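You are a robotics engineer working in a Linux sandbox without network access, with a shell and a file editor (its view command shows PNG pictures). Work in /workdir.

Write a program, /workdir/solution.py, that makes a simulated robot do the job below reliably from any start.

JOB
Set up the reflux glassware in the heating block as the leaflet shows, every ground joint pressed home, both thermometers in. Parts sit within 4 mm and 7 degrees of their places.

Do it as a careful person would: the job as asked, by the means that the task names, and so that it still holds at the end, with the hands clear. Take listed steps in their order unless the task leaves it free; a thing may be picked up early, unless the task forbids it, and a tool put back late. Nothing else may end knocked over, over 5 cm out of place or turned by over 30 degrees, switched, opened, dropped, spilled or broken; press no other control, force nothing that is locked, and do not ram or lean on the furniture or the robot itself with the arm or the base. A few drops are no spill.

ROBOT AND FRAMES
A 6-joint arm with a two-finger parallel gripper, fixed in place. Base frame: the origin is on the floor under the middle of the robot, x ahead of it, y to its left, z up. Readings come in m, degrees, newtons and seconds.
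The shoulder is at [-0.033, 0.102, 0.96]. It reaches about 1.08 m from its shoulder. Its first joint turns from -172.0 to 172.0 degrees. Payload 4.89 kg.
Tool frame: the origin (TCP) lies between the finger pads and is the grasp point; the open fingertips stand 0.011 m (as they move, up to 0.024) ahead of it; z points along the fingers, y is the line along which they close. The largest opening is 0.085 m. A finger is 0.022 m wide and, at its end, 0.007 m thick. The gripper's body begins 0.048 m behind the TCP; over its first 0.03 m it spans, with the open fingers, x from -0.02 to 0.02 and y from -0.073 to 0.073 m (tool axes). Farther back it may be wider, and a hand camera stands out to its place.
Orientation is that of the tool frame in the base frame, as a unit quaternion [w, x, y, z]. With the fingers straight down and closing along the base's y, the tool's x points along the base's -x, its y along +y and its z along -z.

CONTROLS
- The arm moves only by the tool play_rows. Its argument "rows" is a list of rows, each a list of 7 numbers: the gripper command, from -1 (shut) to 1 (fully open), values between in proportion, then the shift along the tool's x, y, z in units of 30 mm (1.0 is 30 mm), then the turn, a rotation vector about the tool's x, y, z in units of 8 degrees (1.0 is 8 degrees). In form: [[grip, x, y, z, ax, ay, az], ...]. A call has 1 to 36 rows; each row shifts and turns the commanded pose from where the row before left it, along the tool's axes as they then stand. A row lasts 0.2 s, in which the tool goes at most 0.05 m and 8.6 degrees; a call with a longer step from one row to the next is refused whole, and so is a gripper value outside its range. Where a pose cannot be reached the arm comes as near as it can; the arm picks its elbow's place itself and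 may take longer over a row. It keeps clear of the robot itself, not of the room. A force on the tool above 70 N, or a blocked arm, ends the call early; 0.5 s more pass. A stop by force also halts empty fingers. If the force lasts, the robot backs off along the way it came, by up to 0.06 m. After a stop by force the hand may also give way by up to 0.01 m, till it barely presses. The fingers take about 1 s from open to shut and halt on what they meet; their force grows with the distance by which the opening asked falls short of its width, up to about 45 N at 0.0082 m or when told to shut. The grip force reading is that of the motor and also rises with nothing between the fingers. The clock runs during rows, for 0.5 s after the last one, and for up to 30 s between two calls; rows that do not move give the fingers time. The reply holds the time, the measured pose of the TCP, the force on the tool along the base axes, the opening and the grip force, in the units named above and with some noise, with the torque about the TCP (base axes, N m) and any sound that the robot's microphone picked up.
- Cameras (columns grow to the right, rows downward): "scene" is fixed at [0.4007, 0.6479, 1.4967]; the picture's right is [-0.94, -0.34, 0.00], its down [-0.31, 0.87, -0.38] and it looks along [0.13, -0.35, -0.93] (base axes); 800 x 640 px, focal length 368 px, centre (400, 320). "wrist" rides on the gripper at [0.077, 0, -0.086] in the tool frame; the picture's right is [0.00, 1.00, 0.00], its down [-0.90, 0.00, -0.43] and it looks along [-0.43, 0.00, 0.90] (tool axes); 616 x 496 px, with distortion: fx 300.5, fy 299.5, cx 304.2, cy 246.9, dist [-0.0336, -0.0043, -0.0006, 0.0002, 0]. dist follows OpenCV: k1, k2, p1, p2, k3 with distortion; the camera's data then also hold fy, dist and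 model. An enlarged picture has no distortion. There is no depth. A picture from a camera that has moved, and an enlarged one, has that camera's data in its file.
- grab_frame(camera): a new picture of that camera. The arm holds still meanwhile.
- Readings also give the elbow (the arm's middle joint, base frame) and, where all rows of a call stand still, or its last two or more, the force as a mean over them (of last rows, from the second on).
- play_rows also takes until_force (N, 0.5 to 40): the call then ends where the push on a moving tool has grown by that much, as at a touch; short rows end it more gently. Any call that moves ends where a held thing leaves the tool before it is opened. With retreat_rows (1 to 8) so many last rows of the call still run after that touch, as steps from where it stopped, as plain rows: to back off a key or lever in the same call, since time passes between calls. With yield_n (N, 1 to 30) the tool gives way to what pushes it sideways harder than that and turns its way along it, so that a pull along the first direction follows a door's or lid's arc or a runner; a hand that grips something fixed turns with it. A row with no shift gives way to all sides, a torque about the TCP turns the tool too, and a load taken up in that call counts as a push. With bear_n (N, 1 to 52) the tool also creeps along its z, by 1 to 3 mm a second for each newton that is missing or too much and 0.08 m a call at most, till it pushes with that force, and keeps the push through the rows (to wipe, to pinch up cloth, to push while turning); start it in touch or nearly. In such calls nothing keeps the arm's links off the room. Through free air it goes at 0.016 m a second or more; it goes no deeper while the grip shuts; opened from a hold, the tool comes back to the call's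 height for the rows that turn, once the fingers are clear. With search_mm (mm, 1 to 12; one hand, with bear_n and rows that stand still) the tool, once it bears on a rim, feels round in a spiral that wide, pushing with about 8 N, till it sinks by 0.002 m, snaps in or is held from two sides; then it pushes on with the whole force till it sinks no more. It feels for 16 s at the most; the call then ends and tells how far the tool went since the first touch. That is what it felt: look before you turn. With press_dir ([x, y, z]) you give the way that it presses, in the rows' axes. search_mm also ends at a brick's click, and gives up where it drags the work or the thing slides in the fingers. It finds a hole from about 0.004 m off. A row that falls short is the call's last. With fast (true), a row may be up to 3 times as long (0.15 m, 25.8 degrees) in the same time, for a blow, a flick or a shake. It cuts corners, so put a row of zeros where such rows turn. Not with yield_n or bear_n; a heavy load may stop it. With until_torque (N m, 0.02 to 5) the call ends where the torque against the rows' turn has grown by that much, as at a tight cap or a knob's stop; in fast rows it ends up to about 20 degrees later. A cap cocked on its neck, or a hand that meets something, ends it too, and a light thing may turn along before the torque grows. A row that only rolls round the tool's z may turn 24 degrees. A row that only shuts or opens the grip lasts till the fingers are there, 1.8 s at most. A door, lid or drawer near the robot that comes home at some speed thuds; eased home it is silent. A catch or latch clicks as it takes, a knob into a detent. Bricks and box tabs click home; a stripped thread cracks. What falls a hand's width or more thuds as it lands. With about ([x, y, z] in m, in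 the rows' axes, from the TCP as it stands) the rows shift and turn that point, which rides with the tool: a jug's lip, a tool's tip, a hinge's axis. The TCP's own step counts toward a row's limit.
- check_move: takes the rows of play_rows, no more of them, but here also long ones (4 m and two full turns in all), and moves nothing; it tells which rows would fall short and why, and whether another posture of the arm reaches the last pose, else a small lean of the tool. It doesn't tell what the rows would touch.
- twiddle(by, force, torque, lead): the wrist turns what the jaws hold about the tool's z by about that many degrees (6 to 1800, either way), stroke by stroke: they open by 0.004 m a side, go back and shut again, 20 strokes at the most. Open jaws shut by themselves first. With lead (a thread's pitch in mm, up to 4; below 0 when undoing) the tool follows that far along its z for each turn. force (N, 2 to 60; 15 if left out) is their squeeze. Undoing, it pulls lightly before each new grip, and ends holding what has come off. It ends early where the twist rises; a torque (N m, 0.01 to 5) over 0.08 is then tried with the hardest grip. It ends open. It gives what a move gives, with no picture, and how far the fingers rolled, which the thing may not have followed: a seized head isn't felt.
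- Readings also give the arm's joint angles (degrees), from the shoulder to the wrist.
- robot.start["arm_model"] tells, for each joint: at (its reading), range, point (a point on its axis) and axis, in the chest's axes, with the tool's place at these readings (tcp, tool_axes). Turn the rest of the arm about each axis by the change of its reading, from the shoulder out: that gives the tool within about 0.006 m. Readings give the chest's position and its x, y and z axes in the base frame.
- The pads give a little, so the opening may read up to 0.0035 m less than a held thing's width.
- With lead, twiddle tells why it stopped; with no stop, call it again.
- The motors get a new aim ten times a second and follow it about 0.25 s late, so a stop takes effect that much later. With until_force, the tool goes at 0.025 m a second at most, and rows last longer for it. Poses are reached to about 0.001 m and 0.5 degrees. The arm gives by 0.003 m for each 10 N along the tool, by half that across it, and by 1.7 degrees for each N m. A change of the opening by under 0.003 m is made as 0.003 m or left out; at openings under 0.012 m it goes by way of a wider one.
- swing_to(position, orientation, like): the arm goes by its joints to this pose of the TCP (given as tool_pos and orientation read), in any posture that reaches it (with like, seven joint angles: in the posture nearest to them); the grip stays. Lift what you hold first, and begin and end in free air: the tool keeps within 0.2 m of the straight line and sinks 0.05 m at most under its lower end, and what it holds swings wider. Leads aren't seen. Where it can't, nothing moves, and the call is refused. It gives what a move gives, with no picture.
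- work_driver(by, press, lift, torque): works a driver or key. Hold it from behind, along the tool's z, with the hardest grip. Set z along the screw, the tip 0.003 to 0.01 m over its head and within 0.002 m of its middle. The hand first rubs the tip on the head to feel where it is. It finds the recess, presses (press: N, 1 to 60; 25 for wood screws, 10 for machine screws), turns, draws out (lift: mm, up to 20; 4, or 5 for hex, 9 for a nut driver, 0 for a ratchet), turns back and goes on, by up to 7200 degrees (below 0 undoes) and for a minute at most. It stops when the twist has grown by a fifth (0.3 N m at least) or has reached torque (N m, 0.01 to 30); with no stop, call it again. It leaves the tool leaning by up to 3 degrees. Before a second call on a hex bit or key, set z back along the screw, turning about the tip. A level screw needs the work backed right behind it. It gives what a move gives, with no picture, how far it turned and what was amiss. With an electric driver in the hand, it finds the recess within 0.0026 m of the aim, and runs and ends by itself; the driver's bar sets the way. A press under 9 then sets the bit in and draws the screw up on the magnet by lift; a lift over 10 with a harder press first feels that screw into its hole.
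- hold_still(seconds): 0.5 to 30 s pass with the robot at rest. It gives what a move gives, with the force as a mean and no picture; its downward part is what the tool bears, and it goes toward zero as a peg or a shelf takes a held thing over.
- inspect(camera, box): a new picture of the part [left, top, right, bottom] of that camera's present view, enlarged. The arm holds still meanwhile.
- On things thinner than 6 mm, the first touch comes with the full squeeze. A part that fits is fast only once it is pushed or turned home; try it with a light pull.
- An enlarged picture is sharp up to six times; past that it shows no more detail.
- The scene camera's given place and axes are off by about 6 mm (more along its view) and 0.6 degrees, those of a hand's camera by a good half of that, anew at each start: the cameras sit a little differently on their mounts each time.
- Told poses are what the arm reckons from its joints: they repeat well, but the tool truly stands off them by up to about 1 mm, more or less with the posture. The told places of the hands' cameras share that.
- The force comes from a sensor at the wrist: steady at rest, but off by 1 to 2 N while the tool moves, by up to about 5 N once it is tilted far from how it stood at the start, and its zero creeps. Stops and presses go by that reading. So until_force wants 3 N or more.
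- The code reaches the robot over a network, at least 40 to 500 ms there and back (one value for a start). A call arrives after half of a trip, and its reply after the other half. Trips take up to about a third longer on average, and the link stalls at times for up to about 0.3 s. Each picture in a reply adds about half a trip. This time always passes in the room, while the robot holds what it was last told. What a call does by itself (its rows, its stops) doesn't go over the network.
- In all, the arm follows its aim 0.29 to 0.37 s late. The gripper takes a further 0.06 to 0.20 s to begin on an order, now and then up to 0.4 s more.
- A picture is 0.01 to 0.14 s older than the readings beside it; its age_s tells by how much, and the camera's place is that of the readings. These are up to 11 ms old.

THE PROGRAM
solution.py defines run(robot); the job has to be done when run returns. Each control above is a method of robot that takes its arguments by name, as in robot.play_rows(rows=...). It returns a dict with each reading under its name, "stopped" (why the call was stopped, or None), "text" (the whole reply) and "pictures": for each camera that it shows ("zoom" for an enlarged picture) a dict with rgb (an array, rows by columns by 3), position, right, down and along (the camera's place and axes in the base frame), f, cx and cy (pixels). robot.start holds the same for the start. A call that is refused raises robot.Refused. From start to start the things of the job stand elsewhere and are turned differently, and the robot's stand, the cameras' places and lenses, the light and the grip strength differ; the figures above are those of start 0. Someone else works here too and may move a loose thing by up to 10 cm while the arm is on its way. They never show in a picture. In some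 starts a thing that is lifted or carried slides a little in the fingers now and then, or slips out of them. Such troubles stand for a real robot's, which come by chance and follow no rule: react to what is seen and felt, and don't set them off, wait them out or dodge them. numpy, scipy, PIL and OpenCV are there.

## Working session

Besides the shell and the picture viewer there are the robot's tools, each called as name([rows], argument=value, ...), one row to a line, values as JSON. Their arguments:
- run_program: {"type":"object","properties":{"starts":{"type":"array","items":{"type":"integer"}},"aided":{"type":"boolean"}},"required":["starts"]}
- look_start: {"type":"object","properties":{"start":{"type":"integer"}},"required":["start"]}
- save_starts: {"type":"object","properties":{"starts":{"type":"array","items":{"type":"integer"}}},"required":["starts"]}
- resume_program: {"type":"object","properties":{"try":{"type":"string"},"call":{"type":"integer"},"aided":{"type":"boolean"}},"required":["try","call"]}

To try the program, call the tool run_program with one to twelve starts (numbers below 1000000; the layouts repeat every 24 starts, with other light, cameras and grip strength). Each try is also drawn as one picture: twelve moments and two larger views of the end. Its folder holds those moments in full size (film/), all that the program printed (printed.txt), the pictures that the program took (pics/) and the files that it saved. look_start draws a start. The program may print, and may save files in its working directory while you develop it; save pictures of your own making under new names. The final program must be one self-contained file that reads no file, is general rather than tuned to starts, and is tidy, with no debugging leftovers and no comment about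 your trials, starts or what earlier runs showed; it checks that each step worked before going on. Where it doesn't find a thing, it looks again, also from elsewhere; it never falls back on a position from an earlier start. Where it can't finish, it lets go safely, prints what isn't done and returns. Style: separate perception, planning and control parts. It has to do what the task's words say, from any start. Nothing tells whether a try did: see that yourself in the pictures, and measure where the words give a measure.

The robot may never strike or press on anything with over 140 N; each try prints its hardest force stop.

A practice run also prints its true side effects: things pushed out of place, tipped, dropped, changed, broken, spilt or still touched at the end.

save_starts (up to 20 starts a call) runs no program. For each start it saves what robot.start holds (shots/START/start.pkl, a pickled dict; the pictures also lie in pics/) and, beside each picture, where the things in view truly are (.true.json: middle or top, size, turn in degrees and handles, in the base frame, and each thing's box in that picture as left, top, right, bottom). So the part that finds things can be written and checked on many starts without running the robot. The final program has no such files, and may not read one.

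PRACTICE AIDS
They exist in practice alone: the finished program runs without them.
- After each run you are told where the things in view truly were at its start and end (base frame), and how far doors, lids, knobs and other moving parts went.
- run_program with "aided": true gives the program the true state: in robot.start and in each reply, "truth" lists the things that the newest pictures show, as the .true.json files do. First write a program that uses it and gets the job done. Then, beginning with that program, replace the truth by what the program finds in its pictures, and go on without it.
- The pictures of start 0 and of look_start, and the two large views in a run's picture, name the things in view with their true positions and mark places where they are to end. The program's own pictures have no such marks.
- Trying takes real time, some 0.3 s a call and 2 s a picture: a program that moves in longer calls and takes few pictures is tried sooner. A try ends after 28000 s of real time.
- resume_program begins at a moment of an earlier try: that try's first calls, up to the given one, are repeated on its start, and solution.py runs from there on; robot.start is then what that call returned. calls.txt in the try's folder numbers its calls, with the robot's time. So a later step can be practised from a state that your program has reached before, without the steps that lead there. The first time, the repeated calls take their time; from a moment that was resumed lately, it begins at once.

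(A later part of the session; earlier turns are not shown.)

```bash
cd /workdir && wc -l src/*.py && cat src/a_head.py src/b_shapes.py
```

```text
   86 src/a_head.py
  236 src/b_shapes.py
  236 src/c_vision.py
  308 src/d_find.py
  464 src/e_plan.py
   93 src/f_control.py
  445 src/g_job.py
 1868 total
"""Sets up the reflux glassware in the heating block, in the order of the leaflet.

The file has five parts: the shapes of the things, perception, planning, control and the job.
Lengths are in metres and angles in radians unless a name or a comment says otherwise.
"""
from contextlib import contextmanager
from dataclasses import dataclass, field
from itertools import combinations, product

import cv2
import numpy as np
from scipy.spatial.transform import Rotation

MM = 0.001
DEG = np.pi / 180
UP = np.array([0.0, 0.0, 1.0])


def unit(v):
    v = np.asarray(v, float)
    return v / np.maximum(np.linalg.norm(v, axis=-1, keepdims=True), 1e-12)


def turn(vector):
    """Rotation matrix of a rotation vector."""
    return cv2.Rodrigues(np.asarray(vector, float))[0]


def turn_vector(matrix):
    return Rotation.from_matrix(matrix).as_rotvec()


def level(heading):
    """Horizontal unit vector."""
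    return np.array([np.cos(heading), np.sin(heading), 0.0])


def heading_of(v):
    return float(np.arctan2(v[1], v[0]))


def wrap(angle):
    return (angle + np.pi) % (2 * np.pi) - np.pi


def angle_between(a, b):
    return float(np.arccos(np.clip(unit(a) @ unit(b), -1, 1)))


@dataclass(frozen=True)
class Pose:
    """A rigid frame: axes R (columns) and origin p."""
    R: np.ndarray
    p: np.ndarray

    def __matmul__(self, other):
        return Pose(self.R @ other.R, self.R @ other.p + self.p)

    def inverse(self):
        return Pose(self.R.T, -self.R.T @ self.p)

    def to_world(self, points):
        return np.asarray(points) @ self.R.T + self.p

    def to_local(self, points):
        return (np.asarray(points) - self.p) @ self.R

    def shifted(self, by):
        return Pose(self.R, self.p + by)

    def turned(self, vector, about):
        Q = turn(vector)
        return Pose(Q @ self.R, Q @ (self.p - about) + about)

    @property
    def axis(self):
        return self.R[:, 2]


IDENTITY = Pose(np.eye(3), np.zeros(3))


def upright(position, heading=0.0):
    return Pose(turn(UP * heading), np.asarray(position, float))


# ======================================================================================
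# Shapes. A part's origin is the middle of its lower end and z is its axis. Tables are in mm.
# ======================================================================================

class Shape:
    """Edges and outline of a thing, as the cameras see them."""

    def __init__(self):
        self.cones = []      # (start, end, start radius, end radius): give the outline
        self.rings = []      # (middle, radius): circular edges round z
        self.lines = []      # (start, end): straight edges
        self.drums = []      # (x, low z, high z, radius): hide what lies behind them
        self.boxes = []      # (low corner, high corner): hide what lies behind them
        self._samples = {}

    def lathe(self, profile, edges=(), x=0.0):
        """A turned body with (z, radius) profile; circular edges at the steps and as listed."""
        profile = np.array(profile, float) * MM
        for (z0, r0), (z1, r1) in zip(profile, profile[1:]):
            if z1 > z0:
                self.cones.append((np.array([x * MM, 0, z0]), np.array([x * MM, 0, z1]), r0, r1))
                self.drums.append((x * MM, z0, z1, min(r0, r1)))
        for z, r in edges:
            self.ring((x, 0, z), r)
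        return self

    def tube(self, path, radius):
        path = np.array(path, float) * MM
        self.cones += [(a, b, radius * MM, radius * MM) for a, b in zip(path, path[1:])]
        return self

    def ring(self, middle, radius):
        self.rings.append((np.array(middle, float) * MM, radius * MM))
        return self

    def outline(self, corners):
        corners = np.array(corners, float) * MM
        self.lines += list(zip(corners, corners[1:]))
        return self

    def slab(self, length, width, height):
        x, y = length / 2, width / 2
        self.boxes.append((np.array([-x, -y, 0]) * MM, np.array([x, y, height]) * MM))
        return self.outline([(x, y, height), (-x, y, height), (-x, -y, height),
                             (x, -y, height), (x, y, height)])

    def _sampled(self, step):
        """Points on the fixed edges with their tangents, and points on the cones' axes."""
        if step not in self._samples:
            def spread(length):
                n = max(1, round(length / step))
                return ((np.arange(n) + 0.5) / n)[:, None]
            fixed, spine = [np.zeros((0, 6))], [np.zeros((0, 8))]
            for a, b in self.lines:
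                t = spread(np.linalg.norm(b - a))
                fixed.append(np.c_[a + t * (b - a), unit(b - a) + 0 * t])
            for middle, r in self.rings:
                w = 2 * np.pi * spread(max(2 * np.pi * r, 10 * step))
                fixed.append(np.c_[middle + r * np.c_[np.cos(w), np.sin(w), 0 * w],
                                   -np.sin(w), np.cos(w), 0 * w])
            for a, b, r0, r1 in self.cones:
                length = np.linalg.norm(b - a)
                t = spread(length)
                spine.append(np.c_[a + t * (b - a), unit(b - a) + 0 * t, r0 + t * (r1 - r0),
                                   (r1 - r0) / length + 0 * t])
            self._samples[step] = np.vstack(fixed), np.vstack(spine)
        return self._samples[step]

    def contour(self, eye, step):
        """Edge points and tangents that can be seen from the eye, all in the shape's frame."""
        fixed, spine = self._sampled(step)
        points, tangents = [fixed[:, :3]], [fixed[:, 3:]]
        if len(spine):
            middle, axis, r, slope = spine[:, :3], spine[:, 3:6], spine[:, 6:7], spine[:, 7:]
            sight = eye - middle
            ahead = (sight * axis).sum(1, keepdims=True)
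            across = sight - ahead * axis
            cos = (r + slope * ahead) / np.maximum(np.linalg.norm(across, axis=1, keepdims=True), 1e-9)
            seen = np.abs(cos[:, 0]) < 0.9
            toward = unit(across)
            side = np.cross(axis, toward) * np.sqrt(np.maximum(1 - cos ** 2, 0))
            for radial in (cos * toward + side, cos * toward - side):
                points.append((middle + r * radial)[seen])
                tangents.append((axis + slope * radial)[seen])
        points, tangents = np.vstack(points), np.vstack(tangents)
        seen = ~self.hides(points, eye)
        return points[seen], tangents[seen]

    def hides(self, points, eye, skin=0.3 * MM):
        """Which points the shape's own body hides from the eye."""
        ray = eye - points
        ray = np.where(np.abs(ray) < 1e-9, 1e-9, ray)
        hidden = np.zeros(len(points), bool)
        if self.drums:
            x, z0, z1, r = np.array(self.drums).T[:, :, None]
            px, py = points[:, 0] - x, points[:, 1]
            a = ray[:, 0] ** 2 + ray[:, 1] ** 2
            b = (px * ray[:, 0] + py * ray[:, 1]) / a
            root = b * b - (px * px + py * py - (r - skin) ** 2) / a
            half = np.sqrt(np.maximum(root, 0))
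            ta, tb = (z0 + skin - points[:, 2]) / ray[:, 2], (z1 - skin - points[:, 2]) / ray[:, 2]
            enter = np.maximum(np.maximum(-b - half, np.minimum(ta, tb)), 0)
            leave = np.minimum(np.minimum(-b + half, np.maximum(ta, tb)), 1)
            hidden |= (enter < leave).any(0)
        for low, high in self.boxes:
            ta, tb = (low + skin - points) / ray, (high - skin - points) / ray
            hidden |= np.maximum(np.minimum(ta, tb).max(1), 0) < np.minimum(np.maximum(ta, tb).min(1), 1)
        return hidden


class Group:
    """Things that move as one. Each hides the others; what lies below the floor is hidden too."""

    def __init__(self, members, floor=-np.inf):
        self.members = [(SHAPES[name], pose) for name, pose in members]
        self.floor = floor

    def contour(self, eye, step):
        found = []
        for shape, pose in self.members:
            points, tangents = shape.contour(pose.to_local(eye), step)
            points, tangents = pose.to_world(points), tangents @ pose.R.T
            seen = points[:, 2] > self.floor
            for other, place in self.members:
                if other is not shape:
                    seen &= ~other.hides(place.to_local(points), place.to_local(eye))
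            found.append(np.c_[points, tangents][seen])
        return np.hsplit(np.vstack(found), 2)


JOINT = 20 * MM                        # length of a ground joint
CONE = [(1, 6.2), (20, 7.25)]          # its inner half
COLLAR = [(20, 9.8), (23, 9.8)]
COLLAR_EDGES = [(0, 5.4), (20, 9.8), (23, 9.8)]


def socket(top):
    return [(top - 22.5, 8.6), (top, 9.65)]


def socket_edges(top):
    return [(top, 9.65), (top, 7.5), (top - 22.5, 8.6)]


SHAPES = {
    'vial': Shape().lathe([(1, 14), (50, 14), (50, 8.6), (58, 8.6), (80, 9.65)], [(0.4, 13.65), (80, 9.7), (80, 7.45)]),
    'dial': Shape().lathe([(0, 0.6), (0.6, 0.88), (1.2, 1.16), (1.8, 1.44), (2.4, 1.72), (3, 2), (62, 2), (62, 16), (73, 16), (74, 15)],
                          [(62, 16), (74, 15)]),
    'head': Shape().lathe(CONE + COLLAR + [(23, 6.5), (48, 6.5), (54, 8.6)] + socket(76.5),
                          COLLAR_EDGES + socket_edges(76.5))
                   .lathe([(50, 5), (60, 5)] + socket(82.5), socket_edges(82.5), x=42)
                   .tube([(7, 0, 34.5), (35, 0, 41), (39.5, 0, 44), (42, 0, 50)], 5),
    'adapter': Shape().lathe(CONE + COLLAR + [(23, 11), (40, 11)],
                             [(0, 5.4), (20, 9.8), (23, 11), (40, 11)]),
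    'stem': Shape().lathe([(0, 3), (132, 3), (132, 6.9), (144, 6.9), (144, 3), (175, 3)],
                          [(131.8, 6.9), (144.1, 6.9), (175.2, 2.8)]),
    'condenser': Shape().lathe(CONE + COLLAR + [(23, 6), (26.4, 6), (26.4, 13), (87.7, 13), (87.7, 6), (92.5, 6)] + socket(115),
                               COLLAR_EDGES + [(26.4, 13), (87.7, 13)] + socket_edges(115)),
    'tube': Shape().lathe(CONE + COLLAR + [(23, 5.85), (31, 10.5), (64.5, 10.5), (71, 4.8), (78.3, 4.8)],
                          COLLAR_EDGES + [(28.2, 8.85), (58.3, 10.2), (78.3, 4.7)]),
    'block': Shape().slab(130.3, 85.3, 38).ring((0, 0, 38), 14.3).ring((-48, 0, 38), 2.7)
                    .ring((44, 20, 38), 8.8).ring((44, -20, 38), 8.8),
    'block top': Shape().slab(130.3, 85.3, 38),
    'low rack': Shape().slab(170, 60, 34),
    'high rack': Shape().slab(190, 60, 50),
    'leaflet': Shape().outline([(-210, -66, 90), (-210, -96, 0), (210, -96, 0), (210, -66, 90)]),
}


@dataclass(frozen=True)
class Part:
    """What handling needs to know of a part, in mm."""
    title: str
    bulk: tuple        # cylinders (x, low z, high z, radius) that enclose it
    holds: tuple       # (x, low z, high z, width) of the stretches to grip it by; the first to mount it
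    floor: float       # the fingers stay above this z while it is mounted
    carrier: str       # what it is mounted in
    mouth: tuple       # where that thing's opening is, in that thing's frame
    depth: float       # how far it goes in
    ground: bool       # whether it has a ground joint, which has to be pressed home
    clear: float       # the share of its edges that a close view usually shows
    rests: tuple       # (tilt in degrees, turn about its axis in degrees, height of its origin) on the bench

    @property
    def length(self):
        return max(high for _, _, high, _ in self.bulk) * MM

    @property
    def top(self):
        return max(high for x, _, high, _ in self.bulk if x == 0) * MM

    @property
    def middle(self):
        return np.array([max(x for x, _, _, _ in self.bulk) * MM / 2, 0.0, self.length / 2])

    @property
    def grip(self):
        return np.array([0.0, 0.0, sum(self.holds[0][1:3]) * MM / 2])


PARTS = {
    'vial': Part('reaction vial', ((0, 0, 55, 14), (0, 55, 80, 9.7)), ((0, 24, 50, 28),), 35,
                 'block', (0, 0, 38), 30, False, 0.7, ((0, 0, 0), (90, 90, 14), (180, 0, 80))),
    'dial': Part('dial thermometer', ((0, 0, 62, 2), (0, 62, 74, 16)), ((0, 62, 74, 32), (0, 25, 45, 4)), 45,
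                 'block', (-48, 0, 38), 30, False, 0.7, ((77, 90, 1.7), (91.6, 90, 17.8), (180, 0, 74))),
    'head': Part('two-necked head', ((0, 0, 20, 7.3), (0, 20, 23, 9.8), (0, 23, 54, 7), (0, 54, 76.5, 9.7),
                                     (42, 60, 82.5, 9.7), (42, 42, 60, 5), (12, 30, 41, 6), (22, 33, 43, 6),
                                     (32, 35, 46, 6)),
                 ((0, 56, 76, 19), (42, 62, 82, 19), (0, 4, 23, 19.6)), 50,
                 'vial', (0, 0, 80), 20, True, 0.4, ((90, 90, 9.5), (90, -90, 9.5))),
    'adapter': Part('thermometer adapter', ((0, 0, 20, 7.3), (0, 20, 40, 11)), ((0, 23, 40, 22),), 16,
                    'head', (0, 0, 76.5), 20, True, 0.65, ((90, 90, 11.1), (180, 0, 40))),
    'stem': Part('stem thermometer', ((0, 0, 175, 3), (0, 132, 144, 7)), ((0, 132, 144, 14),), 134,
                 'adapter', (0, 0, 40), 130.3, False, 0.75, ((88.3, 90, 3),)),
    'condenser': Part('air condenser', ((0, 0, 23, 7.3), (0, 20, 26, 9.8), (0, 26, 88, 13), (0, 88, 115, 9.7)),
                      ((0, 60, 88, 26),), 56, 'head', (42, 0, 82.5), 20, True, 0.7, ((90, 90, 13), (180, 0, 115))),
    'tube': Part('drying tube', ((0, 0, 20, 7.3), (0, 20, 68, 10.5), (0, 68, 78.5, 4.8)), ((0, 33, 63, 21),), 25,
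                 'condenser', (0, 0, 115), 20, True, 0.45, ((90, 90, 10.5),)),
}
# Weights of a pixel's tint that sum to over 1 where it has the part's colour.
COLOURS = {'adapter': (0, -5), 'tube': (3.5, 0), 'stem': (1.5, 3), 'condenser': (-5, 0)}
RACKS = {'condenser': ('low rack', 13.7 * MM), 'stem': ('high rack', 3 * MM)}    # with the height of the part's origin

# Boxes (low corner, high corner) that enclose the furniture of the bench; the high rack has a peg.
FURNITURE = {
    'block': [((-65, -42.5, 0), (65, 42.5, 38))],
    'low rack': [((-85, -30, 0), (85, 30, 34))],
    'high rack': [((-95, -30, 0), (95, 30, 50)), ((-38, -16, 50), (38, 16, 76))],
    'unseen furniture': [((0, -600, 0), (800, 600, 190)), ((280, -600, 0), (800, 600, 270))],
    'unseen parts': [((0, -600, 0), (800, 600, 80))],
}
LEAFLET = np.array([210, 96, 265]) * MM      # half its width, half its depth and its height; a tent


BENCH_HEADING = 45 * DEG                     # the way in which the bench lies from the robot
BENCH_HEIGHT, BENCH_WIDTH = 0.74, 1.2
```

```bash
cd /workdir && cat src/c_vision.py
```

```text
# ======================================================================================
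# Perception
# ======================================================================================

class View:
    """An undistorted picture with the place of its camera."""

    def __init__(self, picture, mount, fingers):
        """fingers: balls (x, y, z, radius) in the camera's frame that block its sight."""
        self.rgb = picture['rgb']
        self.f = float(picture['f'])
        self.middle = np.array([picture['cx'], picture['cy']]) - 0.5
        self.size = np.array(self.rgb.shape[1::-1])
        u, _, vt = np.linalg.svd(np.c_[picture['right'], picture['down'], picture['along']])
        self.told = Pose(u @ vt, np.array(picture['position'], float))
        self.camera = self.told @ mount
        self.fingers = fingers[fingers[:, 2] > 2 * fingers[:, 3]]
        self.heeded = self.unblocked = self._beside_fingers(1 * MM)
        self._cache = {}

    def _beside_fingers(self, margin):
        mask = np.ones(self.rgb.shape[:2], np.float32)
        for x, y, z, r in self.fingers:
            column, row = self.middle + self.f * np.array([x, y]) / z
            cv2.circle(mask, (int(column), int(row)), int(self.f * (r + margin) / z), 0, -1)
        return mask

    def project(self, points):
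        v = self.camera.to_local(points)
        return self.middle + self.f * v[..., :2] / np.maximum(v[..., 2:], 1e-3)

    def holds(self, pixels, margin=3):
        return ((pixels > margin) & (pixels < self.size - 1 - margin)).all(-1)

    def shows(self, pixels):
        """Which pixels lie in the picture and beside the fingers."""
        column, row = np.clip(pixels, 0, self.size - 1).astype(int).T
        return self.holds(pixels) & (self.unblocked[row, column] > 0)

    def scale(self, point):
        """Pixels per metre at that point."""
        return self.f / max(self.camera.to_local(point)[2], 0.02)

    def scale_at(self, height):
        """Pixels per metre where the middle of the picture meets that height."""
        sight = self.camera.R @ [*((self.size / 2 - self.middle) / self.f), 1]
        return self.f * abs(sight[2]) / (self.camera.p[2] - height)

    def contour(self, shape, pose, step):
        """World points of the shape's visible edges, their pixels and their normals in the picture."""
        points, tangents = shape.contour(pose.to_local(self.camera.p), step)
        points = pose.to_world(points)
        pixels = self.project(points)
        along = unit(self.project(points + 1e-4 * tangents @ pose.R.T) - pixels)
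        return points, pixels, np.c_[along[:, 1], -along[:, 0]]

    def blurred(self, sigma):
        key = 'blurred', round(2 * np.log2(sigma))
        if key not in self._cache:
            tone = np.sqrt(self.rgb.astype(np.float32) + 8)
            self._cache[key] = cv2.GaussianBlur(tone, (0, 0), 2 ** (key[1] / 2))
        return self._cache[key]

    def grain(self):
        """Per pixel, the direction of fine edges as a doubled angle; 1 long where one is clear."""
        if 'grain' not in self._cache:
            fine = self.blurred(0.7) - self.blurred(2.8)
            gx = cv2.Sobel(fine, cv2.CV_32F, 1, 0)
            gy = cv2.Sobel(fine, cv2.CV_32F, 0, 1)
            xx, yy, xy = (cv2.GaussianBlur(t.sum(2), (0, 0), 1.0) for t in (gx * gx, gy * gy, gx * gy))
            floor = GRAIN_FLOOR * np.percentile(xx + yy, 40) + 1e-3
            self._cache['grain'] = np.dstack([xx - yy, 2 * xy]) / (xx + yy + floor)[..., None]
        return self._cache['grain']

    def tint(self):
        """Per pixel, red against blue and green against both, as logarithms."""
        if 'tint' not in self._cache:
            r, g, b = np.moveaxis(2 * np.log(self.blurred(2.0)), 2, 0)
            self._cache['tint'] = np.dstack([r - b, g - (r + b) / 2])
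        return self._cache['tint']

    def blind_to(self, hulls):
        """From now on, searches pass over what lies in front of or behind these sets of points."""
        self.heeded = self._beside_fingers(6 * MM)
        for points in hulls:
            depth = self.camera.to_local(points)[:, 2] - 0.03
            ahead, behind = depth > 0, depth <= 0
            share = (depth[ahead][:, None] / (depth[ahead][:, None] - depth[behind]))[..., None]
            cut = points[ahead][:, None] * (1 - share) + points[behind] * share
            if ahead.any():
                corners = np.clip(self.project(np.r_[points[ahead], cut.reshape(-1, 3)]), -30000, 30000)
                cv2.fillConvexPoly(self.heeded, cv2.convexHull(corners.astype(np.int32)), 0)
        self._cache = {key: value for key, value in self._cache.items() if key[0] != 'field'}

    def field(self, sigma, signed):
        """What searches match: the grain, or if signed the way to the brighter side; then what is heeded."""
        key = 'field', round(2 * np.log2(sigma)), signed
        if key not in self._cache:
            sigma = 2 ** (key[1] / 2)
            if signed:
                tone = np.log(self.blurred(sigma).sum(2))
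                slope = np.dstack(np.gradient(tone)[::-1]) * sigma
                values = slope / (np.linalg.norm(slope, axis=2, keepdims=True) + 0.04) * self.heeded[..., None]
            else:
                values = cv2.GaussianBlur(self.grain() * self.heeded[..., None], (0, 0), sigma)
            self._cache[key] = np.dstack([values, self.heeded]).astype(np.float32)
        return self._cache[key]


GRAIN_FLOOR = 4.0


def sample(image, pixels):
    """Image values at a (rows, columns, 2) array of pixels; 0 outside."""
    return cv2.remap(image, np.asarray(pixels, np.float32), None, cv2.INTER_LINEAR)


def doubled(normals):
    return np.c_[normals[:, 0] ** 2 - normals[:, 1] ** 2, 2 * normals[:, 0] * normals[:, 1]]


def nearest_edges(view, pixels, normals, reach):
    """For each contour pixel, the offset along its normal to the likeliest edge, and a weight."""
    image = view.blurred(max(0.7, reach / 6))
    step = max(0.5, reach / 10)
    offsets = np.arange(-round(reach / step) - 2, round(reach / step) + 3) * step
    line = pixels[:, None] + offsets[None, :, None] * normals[:, None]
    beside = (normals[:, ::-1] * [-1, 1])[:, None] * max(1.5, reach / 5)
    profile = sum(sample(image, line + k * beside) for k in (-1, 0, 1))
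    slope = np.linalg.norm(profile[:, 2:] - profile[:, :-2], axis=2)
    offsets, line = offsets[1:-1], line[:, 1:-1]
    agrees = np.clip((sample(view.grain(), line) * doubled(normals)[:, None]).sum(2), 0, 1)
    peak = (slope[:, 1:-1] >= slope[:, :-2]) & (slope[:, 1:-1] > slope[:, 2:])
    merit = np.sqrt(slope) * agrees * np.exp(-(offsets / reach) ** 2)
    best = np.argmax(merit[:, 1:-1] * peak, 1) + 1
    rows = np.arange(len(best))
    a, b, c = slope[rows, best - 1], slope[rows, best], slope[rows, best + 1]
    offset = offsets[best] + step * np.clip((a - c) / (2 * (a - 2 * b + c) - 1e-6), -0.5, 0.5)
    return offset, agrees[rows, best] * peak[rows, best - 1] * view.holds(pixels, reach + 3)


def edge_equations(view, shape, pose, reach, step):
    """Contour points, the way each moves its edge (px per m), the edge's offset (px) and a weight."""
    points, pixels, normals = view.contour(shape, pose, step)
    inside = view.shows(pixels)
    if not inside.any():
        return np.zeros((0, 3)), np.zeros((0, 3)), np.zeros(0), np.zeros(0)
    points, pixels, normals = points[inside], pixels[inside], normals[inside]
    reach = max(reach * view.scale(points.mean(0)), 1.5)
    offset, weight = nearest_edges(view, pixels, normals, reach)
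    v = view.camera.to_local(points)
    way = np.c_[normals, -(normals * v[:, :2]).sum(1) / v[:, 2]] * (view.f / v[:, 2:])
    spread = reach / 2.5
    return points, way @ view.camera.R.T, offset, weight / (1 + (offset / spread) ** 2) / spread ** 2


def fit(views, shape, pose, freedom, axes=np.eye(3), pivot=None, reaches=(2.5, 1.8, 1.2, 0.8, 0.6, 0.5, 0.5)):
    """Moves the pose till the shape's edges lie on those of the pictures.

    freedom: how far the pose may be off, as three shifts along and three turns about the axes.
    """
    freedom = np.maximum(np.asarray(freedom, float), 1e-7)
    pivot = np.zeros(3) if pivot is None else pivot
    moved = np.zeros(6)
    for reach in np.repeat(reaches, 2):
        about = pose.to_world(pivot)
        normal, pull = np.diag(1 / freedom ** 2), -moved / freedom ** 2
        for view in views:
            points, way, offset, weight = edge_equations(view, shape, pose, reach * MM, 1.5 * MM)
            rows = np.c_[way @ axes, np.cross(points - about, way) @ axes]
            normal += rows.T @ (rows * weight[:, None])
            pull += rows.T @ (offset * weight)
        step = np.linalg.solve(normal, pull)
        pose = pose.turned(axes @ step[3:], about).shifted(axes @ step[:3])
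        moved += step
    return pose


def support(views, shape, pose):
    """The share of the shape's edges that the pictures show where they should be."""
    values = []
    for view in views:
        _, pixels, normals = view.contour(shape, pose, 1.5 * MM)
        inside = view.shows(pixels)
        if inside.any():
            values.append((sample(view.grain(), pixels[None, inside])[0] * doubled(normals[inside])).sum(1))
    return float(np.concatenate(values).mean()) if values else 0.0


def sweep(views, shape, poses, shifts, tolerance, step=4 * MM, signed=False):
    """Edge support of every pose at every shift: an array of poses by shifts.

    signed: only outlines count that are brighter inside than outside.
    """
    scores = np.zeros((len(poses), len(shifts)), np.float32)
    counts = np.zeros_like(scores)
    whole = np.ones((len(poses), 1), np.float32)
    for view in views:
        values = view.field(max(0.7, tolerance * view.scale(poses[0].p)), signed)
        moves = (shifts @ view.camera.R).astype(np.float32)
        for i, pose in enumerate(poses):
            points, _, normals = view.contour(shape, pose, step)
            if not len(points):
                continue
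            v = view.camera.to_local(points).astype(np.float32)
            zoom = np.float32(view.f) / np.maximum(v[:, 2] + moves[:, 2:], np.float32(1e-3))
            seen = cv2.remap(values, (v[:, 0] + moves[:, :1]) * zoom + np.float32(view.middle[0]),
                             (v[:, 1] + moves[:, 1:2]) * zoom + np.float32(view.middle[1]), cv2.INTER_NEAREST)
            wanted = (normals if signed else doubled(normals)).astype(np.float32)
            scores[i] += seen[..., 0] @ wanted[:, 0] + seen[..., 1] @ wanted[:, 1]
            counts[i] += seen[..., 2].sum(1)
            whole[i] = max(whole[i], len(points))
    return scores / np.maximum(counts, 0.85 * whole)


def calibrate(views, shape, pose):
    """Finds how the hand camera truly sits on its mount, from several views of one level thing."""
    freedom = np.r_[[20 * MM] * 3, 1e-7, 1e-7, 5 * DEG, [4 * MM] * 3, [0.4 * DEG] * 3]
    moved = np.zeros(12)
    for reach in np.repeat((8, 6, 4, 2.5, 1.5, 1.0, 0.7, 0.6), 3):
        normal, pull = np.diag(1 / freedom ** 2), -moved / freedom ** 2
        for view in views:
            points, way, offset, weight = edge_equations(view, shape, pose, reach * MM, 3 * MM)
            eye = view.camera
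            rows = np.c_[way, np.cross(points - pose.p, way), -way @ eye.R, -np.cross(points - eye.p, way) @ eye.R]
            normal += rows.T @ (rows * weight[:, None])
            pull += rows.T @ (offset * weight)
        step = np.linalg.solve(normal, pull)
        moved += step
        pose = pose.turned(step[3:6], pose.p).shifted(step[:3])
        mount = Pose(turn(moved[9:]), moved[6:9].copy())
        for view in views:
            view.camera = view.told @ mount
    return mount, pose
```

```bash
cd /workdir && cat src/d_find.py
```

```text
def grid(frame, xs, ys):
    """Points of a level grid in that frame."""
    x, y = np.meshgrid(xs, ys, indexing='ij')
    return frame.to_world(np.c_[x.ravel(), y.ravel(), np.zeros(x.size)])


def patch_of_cells(point, height, radius, step):
    span = np.arange(-radius, radius + step / 2, step)
    return grid(upright([*point[:2], height]), span, span)


def mosaic(views, points, plane):
    """plane(view) at the points, as the mean over the views that show them; 0 where none does."""
    total, count = np.zeros(len(points)), np.zeros(len(points))
    for view in views:
        pixels = view.project(points)
        inside = view.shows(pixels)
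        if inside.any():
            column, row = np.rint(pixels[inside]).astype(int).T
            total[inside] += plane(view)[row, column]
            count += inside
    return total / np.maximum(count, 1)


def hulls(name, pose, margin):
    """Sets of points whose convex hulls cover a thing."""
    def box(low, high):
        return np.array(np.meshgrid(*np.c_[np.array(low) - margin, np.array(high) + margin])).reshape(3, -1).T
    if name == 'leaflet':
        width, depth, height = LEAFLET
        sets = [np.r_[box((-width, -depth, 0), (width, depth, 0)), box((-width, 0, height), (width, 0, height))]]
    elif name in FURNITURE:
        sets = [box(np.array(low) * MM, np.array(high) * MM) for low, high in FURNITURE[name]]
    else:
        ring = np.array([level(w) for w in np.arange(12) * np.pi / 6])
        sets = [np.r_[ring * (r + margin) + [x, 0, low - margin], ring * (r + margin) + [x, 0, high + margin]]
                for x, low, high, r in np.array(PARTS[name].bulk) * MM]
    return [pose.to_world(points) for points in sets]


def pass_over(views, things, margin=4 * MM):
    """Makes searches in these views pass over things that are known already."""
    known = [points for name, pose in things.items() for points in hulls(name, pose, margin)]
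    for view in views:
        view.blind_to(known)


def scan(views, shape, poses, cells, tolerance, step, signed=False, each=1):
    """Tries the poses, given at the origin, on every cell: (score, pose), best first.

    Each patch of cells gives its best poses that differ in their direction.
    """
    _, patches = np.unique(np.floor((cells[:, :2] - cells[:, :2].min(0, initial=9)) / 0.09), axis=0, return_inverse=True)
    axes = np.array([pose.axis for pose in poses])
    found = []
    for patch in range(patches.max(initial=-1) + 1):
        points = cells[patches.ravel() == patch]
        middle = points.mean(0)
        near = [view for view in views if view.holds(view.project(middle), -0.09 * view.scale(middle))]
        scores = sweep(near, shape, [pose.shifted(middle) for pose in poses], points - middle, tolerance, step, signed)
        for _ in range(min(each, len(poses))):
            i, j = np.unravel_index(scores.argmax(), scores.shape)
            found.append((float(scores[i, j]), poses[i].shifted(points[j])))
            scores[axes @ axes[i] > np.cos(30 * DEG)] = -1
    return sorted(found, key=lambda entry: -entry[0])


def fit_level(views, shape, pose, reaches, pivot=None):
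    """A fit that only slides and turns the thing on the bench."""
    return fit(views, shape, pose, [10 * MM, 10 * MM, 0, 0, 0, 10 * DEG], pivot=pivot, reaches=reaches)


def assign(options, apart):
    """One (score, pose) for each thing, so that no two claim the same place and the scores sum highest."""
    def merit(choice):
        middles = [pose.to_world(PARTS[name].middle if name in PARTS else np.zeros(3))[:2]
                   for name, (_, pose) in zip(options, choice)]
        return sum(score for score, _ in choice) - sum(np.linalg.norm(a - b) < apart for a, b in combinations(middles, 2))
    return dict(zip(options, max(product(*options.values()), key=merit)))


# ---- the bench and its furniture

def find_rim(views, frame, middle, outward, length):
    """How far from the middle the first long line lies that runs across the outward way: (score, distance)."""
    half = np.cross(UP, outward) * length / 2 / MM
    steps = np.arange(0.1, 0.72, 0.002)
    scores = sweep(views, Shape().outline([half, -half]), [frame @ upright(middle)],
                   steps[:, None] * (frame.R @ outward), 1.5 * MM, 10 * MM)[0]
    return scores.max(), steps[np.argmax(scores >= 0.8 * scores.max())]


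def find_bench(views, frame, things):
    """Corrects the frame in the middle of the bench's front edge by the rims that are seen."""
    pass_over(views, things, 10 * MM)
    score, front = find_rim(views, frame, [0.25, 0, 0], np.array([-1, 0, 0]), 0.9)
    ahead = 0.25 - front if score > 0.4 else 0.0
    score, side, sign = max((*find_rim(views, frame, [0.27, 0, 0], np.array([0, sign, 0]), 0.4), sign) for sign in (1, -1))
    return frame @ upright([ahead, sign * (side - BENCH_WIDTH / 2) if score > 0.2 else 0.0, 0])


def find_furniture(views, name, cells, count=1):
    """Likely poses of the block, a rack or the leaflet, best first: (score, pose)."""
    headings = np.arange(0, 180, 5) * DEG
    if name == 'leaflet':
        headings = np.arange(-135, -44, 3) * DEG + BENCH_HEADING
    outline = SHAPES['block top' if name == 'block' else name]
    found = []
    for score, pose in scan(views, outline, [upright([0, 0, 0], way) for way in headings], cells, 3 * MM, 12 * MM, True):
        if len(found) < count and all(np.linalg.norm(pose.p - other.p) > 0.1 for _, other in found):
            pose = fit_level(views, outline, pose, (7, 5, 3, 2))
            if name == 'block':
                both = [fit_level(views, SHAPES[name], pose.turned(UP * way, pose.p), (2, 1.5)) for way in (0, np.pi)]
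                pose = max(both, key=lambda pose: support(views, SHAPES[name], pose))
            found.append((score, pose))
    return found


def find_all_furniture(views, frame):
    """The leaflet, the block and the racks, as far as they are seen."""
    things = {}
    near = grid(frame, np.arange(0.03, 0.52, 0.006), np.arange(-0.56, 0.56, 0.006))
    far = grid(frame, np.arange(0.38, 0.72, 0.006), np.arange(-0.48, 0.48, 0.006))
    for name, cells in (('leaflet', far), ('block', near)):
        pass_over(views, things)
        score, pose = find_furniture(views, name, cells)[0]
        if score > 0.45:
            things[name] = pose
    pass_over(views, things)
    racks = {rack: find_furniture(views, rack, near, 3) for rack, _ in RACKS.values()}
    for name, (rack, _) in RACKS.items():
        racks[rack] = [(score + max(0.0, find_in_rack(views, name, pose)[0] - 0.5), pose) for score, pose in racks[rack]]
    return things | {rack: pose for rack, (score, pose) in assign(racks, 0.08).items() if score > 0.35}


# ---- loose parts

def resting(name, rest, heading=0.0):
    """The pose of a part that rests on a level top, with its middle over the origin."""
    tilt, roll, height = rest
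    R = turn(UP * heading) @ turn([0, tilt * DEG, 0]) @ turn(UP * roll * DEG)
    return Pose(R, -R @ PARTS[name].middle * [1, 1, 0] + UP * height * MM)


def cluttered(views, points, window):
    """Near which points the views show edges that belong to no known thing."""
    def density(view):
        sharp = (np.linalg.norm(view.grain(), axis=2) > 0.6) * view.heeded
        size = int(window * view.scale_at(points[0, 2])) | 1
        return cv2.blur(sharp, (size, size))
    return mosaic(views, points, density) > 0.06


def unknown_spots(views, cells, things):
    """A few points, near which lies all that the views show on these cells besides the known things."""
    pass_over(views, things, 8 * MM)
    spots, points = cells[cluttered(views, cells + UP * 0.012, 24 * MM)], []
    while len(spots) and len(points) < 14:
        near = np.linalg.norm(spots[:, None] - spots, axis=2) < 0.05
        points.append(spots[near[near.sum(1).argmax()]].mean(0))
        spots = spots[np.linalg.norm(spots - points[-1], axis=1) > 0.065]
    return points


def coloured(views, name, points):
    """Near which points the views show the colour of the part."""
    grey = np.median([np.median(view.tint()[::8, ::8], (0, 1)) for view in views], 0)

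    def near(view):
        size = int(20 * MM * view.scale_at(points[0, 2])) | 1
        strong = ((view.tint() - grey) @ COLOURS[name] > 1) * view.heeded
        return cv2.dilate(strong, np.ones((size, size), np.uint8))
    return mosaic(views, points, near) > 0


def racked(name, pose):
    return name in RACKS and pose.axis[2] > 0.9


def in_rack(name):
    """What can be seen of a part that stands in its rack."""
    rack, height = RACKS[name]
    return Group([(name, IDENTITY)], floor=FURNITURE[rack][0][1][2] * MM - height)


def find_in_rack(views, name, rack):
    """Where a part stands in that rack: (how surely, pose). About 1 is a usual sighting."""
    holes = grid(rack, np.arange(-0.075, 0.076, 0.002), np.arange(-0.012, 0.013, 0.002))
    pass_over(views, {})
    shape = in_rack(name)
    pose = scan(views, shape, [upright(UP * RACKS[name][1])], holes, 1.5 * MM, 3 * MM)[0][1]
    pose = fit(views, shape, pose, [3 * MM, 3 * MM, 0, 1 * DEG, 1 * DEG, 0], reaches=(2.5, 1.8, 1.2))
    return support(views, shape, pose) / PARTS[name].clear, pose


def find_on_bench(views, name, cells, things, count=4, by_colour=True):
    """Likely poses of a part whose middle is over one of the cells, best first: (how surely, pose)."""
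    part, shape = PARTS[name], SHAPES[name]
    pass_over(views, things, 3 * MM)
    found = []
    for rest in part.rests:
        middles = cells + resting(name, rest).to_world(part.middle)
        likely = cluttered(views, middles, 24 * MM + part.middle[0])
        if by_colour and name in COLOURS:
            likely &= coloured(views, name, middles)
        headings = np.arange(0, 360, 5 if part.length < 0.1 else 3) * DEG if rest[0] % 180 else [0.0]
        found += scan(views, shape, [resting(name, rest, way) for way in headings], cells[likely], 1.2 * MM, 4 * MM, each=2)
    fitted = []
    for _, pose in sorted(found, key=lambda entry: -entry[0])[:2 * count]:
        pose = fit_level(views, shape, pose, (2.5, 1.8, 1.2, 0.8), part.middle)
        fitted.append((float(sweep(views, shape, [pose], np.zeros((1, 3)), 0, 1.5 * MM)[0, 0]) / part.clear, pose))
    return sorted(fitted, key=lambda entry: -entry[0])[:count]


def refine(views, name, pose, height):
    """The exact pose of a loose part, from close views: (how surely in the worst view, pose)."""
    part, shape = PARTS[name], SHAPES[name]
    if racked(name, pose):
        shape = in_rack(name)
        pose = fit(views, shape, pose, [3 * MM, 3 * MM, 0.03 * MM, 1 * DEG, 1 * DEG, 0], pivot=part.grip)
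    else:
        pose = fit(views, shape, pose, [3 * MM] * 3 + [3 * DEG] * 3, pivot=part.middle)
        middle = pose.to_world(part.middle)
        for rest in part.rests:
            flat = resting(name, rest, heading_of(pose.axis)).shifted([*middle[:2], height])
            askew = angle_between(flat.axis, pose.axis) + (name == 'head') * angle_between(flat.R[:, 0], pose.R[:, 0])
            if askew < 5 * DEG and abs(flat.to_world(part.middle)[2] - middle[2]) < 3 * MM:
                pose = fit(views, shape, flat, [3 * MM, 3 * MM, 0.03 * MM, 0, 0, 3 * DEG], pivot=part.middle,
                           reaches=(1.2, 0.8, 0.6, 0.5))
                break
    return min(support([view], shape, pose) for view in views) / part.clear, pose


# ---- parts in the hand and in their places

def find_in_hand(views, name, tool, held, touch=None):
    """The pose in the tool frame of a gripped part, which may have slid between the pads: (how surely, pose).

    touch: a plane (normal, offset) in the tool frame on which the part's end was felt to lie.
    """
    part, shape = PARTS[name], SHAPES[name]

    def centred(pose):
        return fit(views, shape, pose, [0, 1 * MM, 0, 0.3 * DEG, 0, 0.3 * DEG], tool.R, part.grip, (1.5, 1, 0.7, 0.5))
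    pose, step = centred(tool @ held), 0.7 * MM
    grip, hinge = pose.to_world(part.grip), tool.R[:, 1]
    turns = np.arange(-40, 41) * step / part.grip[2]
    turns = turns[np.abs(turns) < 16 * DEG]
    span = np.arange(-16, 17) * step
    slides = np.array([x * tool.R[:, 0] + z * tool.R[:, 2] for x in span for z in span])
    poses = [pose.turned(hinge * angle, grip) for angle in turns]
    scores = sweep(views, shape, poses, slides, 0.35 * MM, 2 * MM) / part.clear
    slid = (slides ** 2).sum(1)[None] / MM ** 2 + (turns[:, None] / DEG) ** 2
    odds = np.exp((scores - scores.max()) / SHARPNESS) * (np.exp(-slid / 0.6) + SLID / (1 + slid / 25) ** 2)
    ends = tool.to_local(np.array([option.p for option in poses])[:, None] + slides)
    if touch is not None:
        odds *= np.exp(-((ends @ touch[0] - touch[1]) / (1.1 * MM)) ** 2) + 1e-4
    best = np.unravel_index(odds.argmax(), odds.shape)
    near = odds * (np.linalg.norm(ends - ends[best], axis=2) < 1.5 * MM)
    near /= near.sum()
    pose = centred(pose.turned(hinge * (near.sum(1) @ turns), grip).shifted(near.sum(0) @ slides))
    return support(views, shape, pose) / part.clear, tool.inverse() @ pose


SHARPNESS, SLID = 0.03, 0.002


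def stack_of(names):
    """The poses of these mounted parts in the frame of the vial, whose x points to the side neck."""
    poses = {'vial': IDENTITY}
    for name in names:
        part = PARTS[name]
        if part.carrier in poses:
            poses[name] = poses[part.carrier] @ upright((np.array(part.mouth) - UP * part.depth) * MM)
    return poses


def find_stack(views, names, vial):
    """The pose of the vial, which can lean and turn in the block with all that it carries."""
    shape = Group(stack_of(names).items(), floor=PARTS['vial'].depth * MM)
    pivot = np.array([0, 0, 15 * MM])
    about = vial.to_world(pivot)
    pass_over(views, {})
    span = np.arange(-1.5, 1.6, 0.5) * DEG
    searches = [[(x, y, 0) for x in span for y in span]]
    if 'head' in names:
        searches = 2 * ([[vial.axis * angle for angle in np.arange(-30, 31, 2) * DEG]] + searches)
    for turns in searches:
        options = [vial.turned(vector, about) for vector in turns]
        vial = options[int(sweep(views, shape, options, np.zeros((1, 3)), 1.2 * MM, 3 * MM).argmax())]
    return fit(views, shape, vial, [0.3 * MM, 0.3 * MM, 0.1 * MM, 1 * DEG, 1 * DEG, 3 * DEG * ('head' in names)],
               pivot=pivot, reaches=(1.8, 1.2, 0.8, 0.6, 0.5))


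def find_in_seat(views, name, seat):
    """A part that should be in this seat: (how surely, how far it stands proud, pose)."""
    part = PARTS[name]
    shape = Group([(name, IDENTITY)], floor=part.depth * MM)
    pass_over(views, {})
    rises = np.arange(-2 * MM, min(part.depth * MM, 0.03), 0.7 * MM)
    sides = np.arange(-3, 3.1, 1) * MM if name in ('dial', 'stem') else np.array([-0.7, 0, 0.7]) * MM
    shifts = np.array([(x, y, z) for x in sides for y in sides for z in rises])
    scores = sweep(views, shape, [seat], shifts, 0.5 * MM, 1.5 * MM)[0] - 0.03 * (np.abs(shifts[:, 2]) > 1.5 * MM)
    pose = fit(views, shape, seat.shifted(shifts[scores.argmax()]), [1 * MM] * 3 + [1 * DEG] * 3,
               pivot=np.array([0, 0, (part.depth * MM + part.length) / 2]), reaches=(1.2, 0.8, 0.6, 0.5))
    return support(views, shape, pose) / part.clear, float((pose.p - seat.p) @ seat.axis), pose
```

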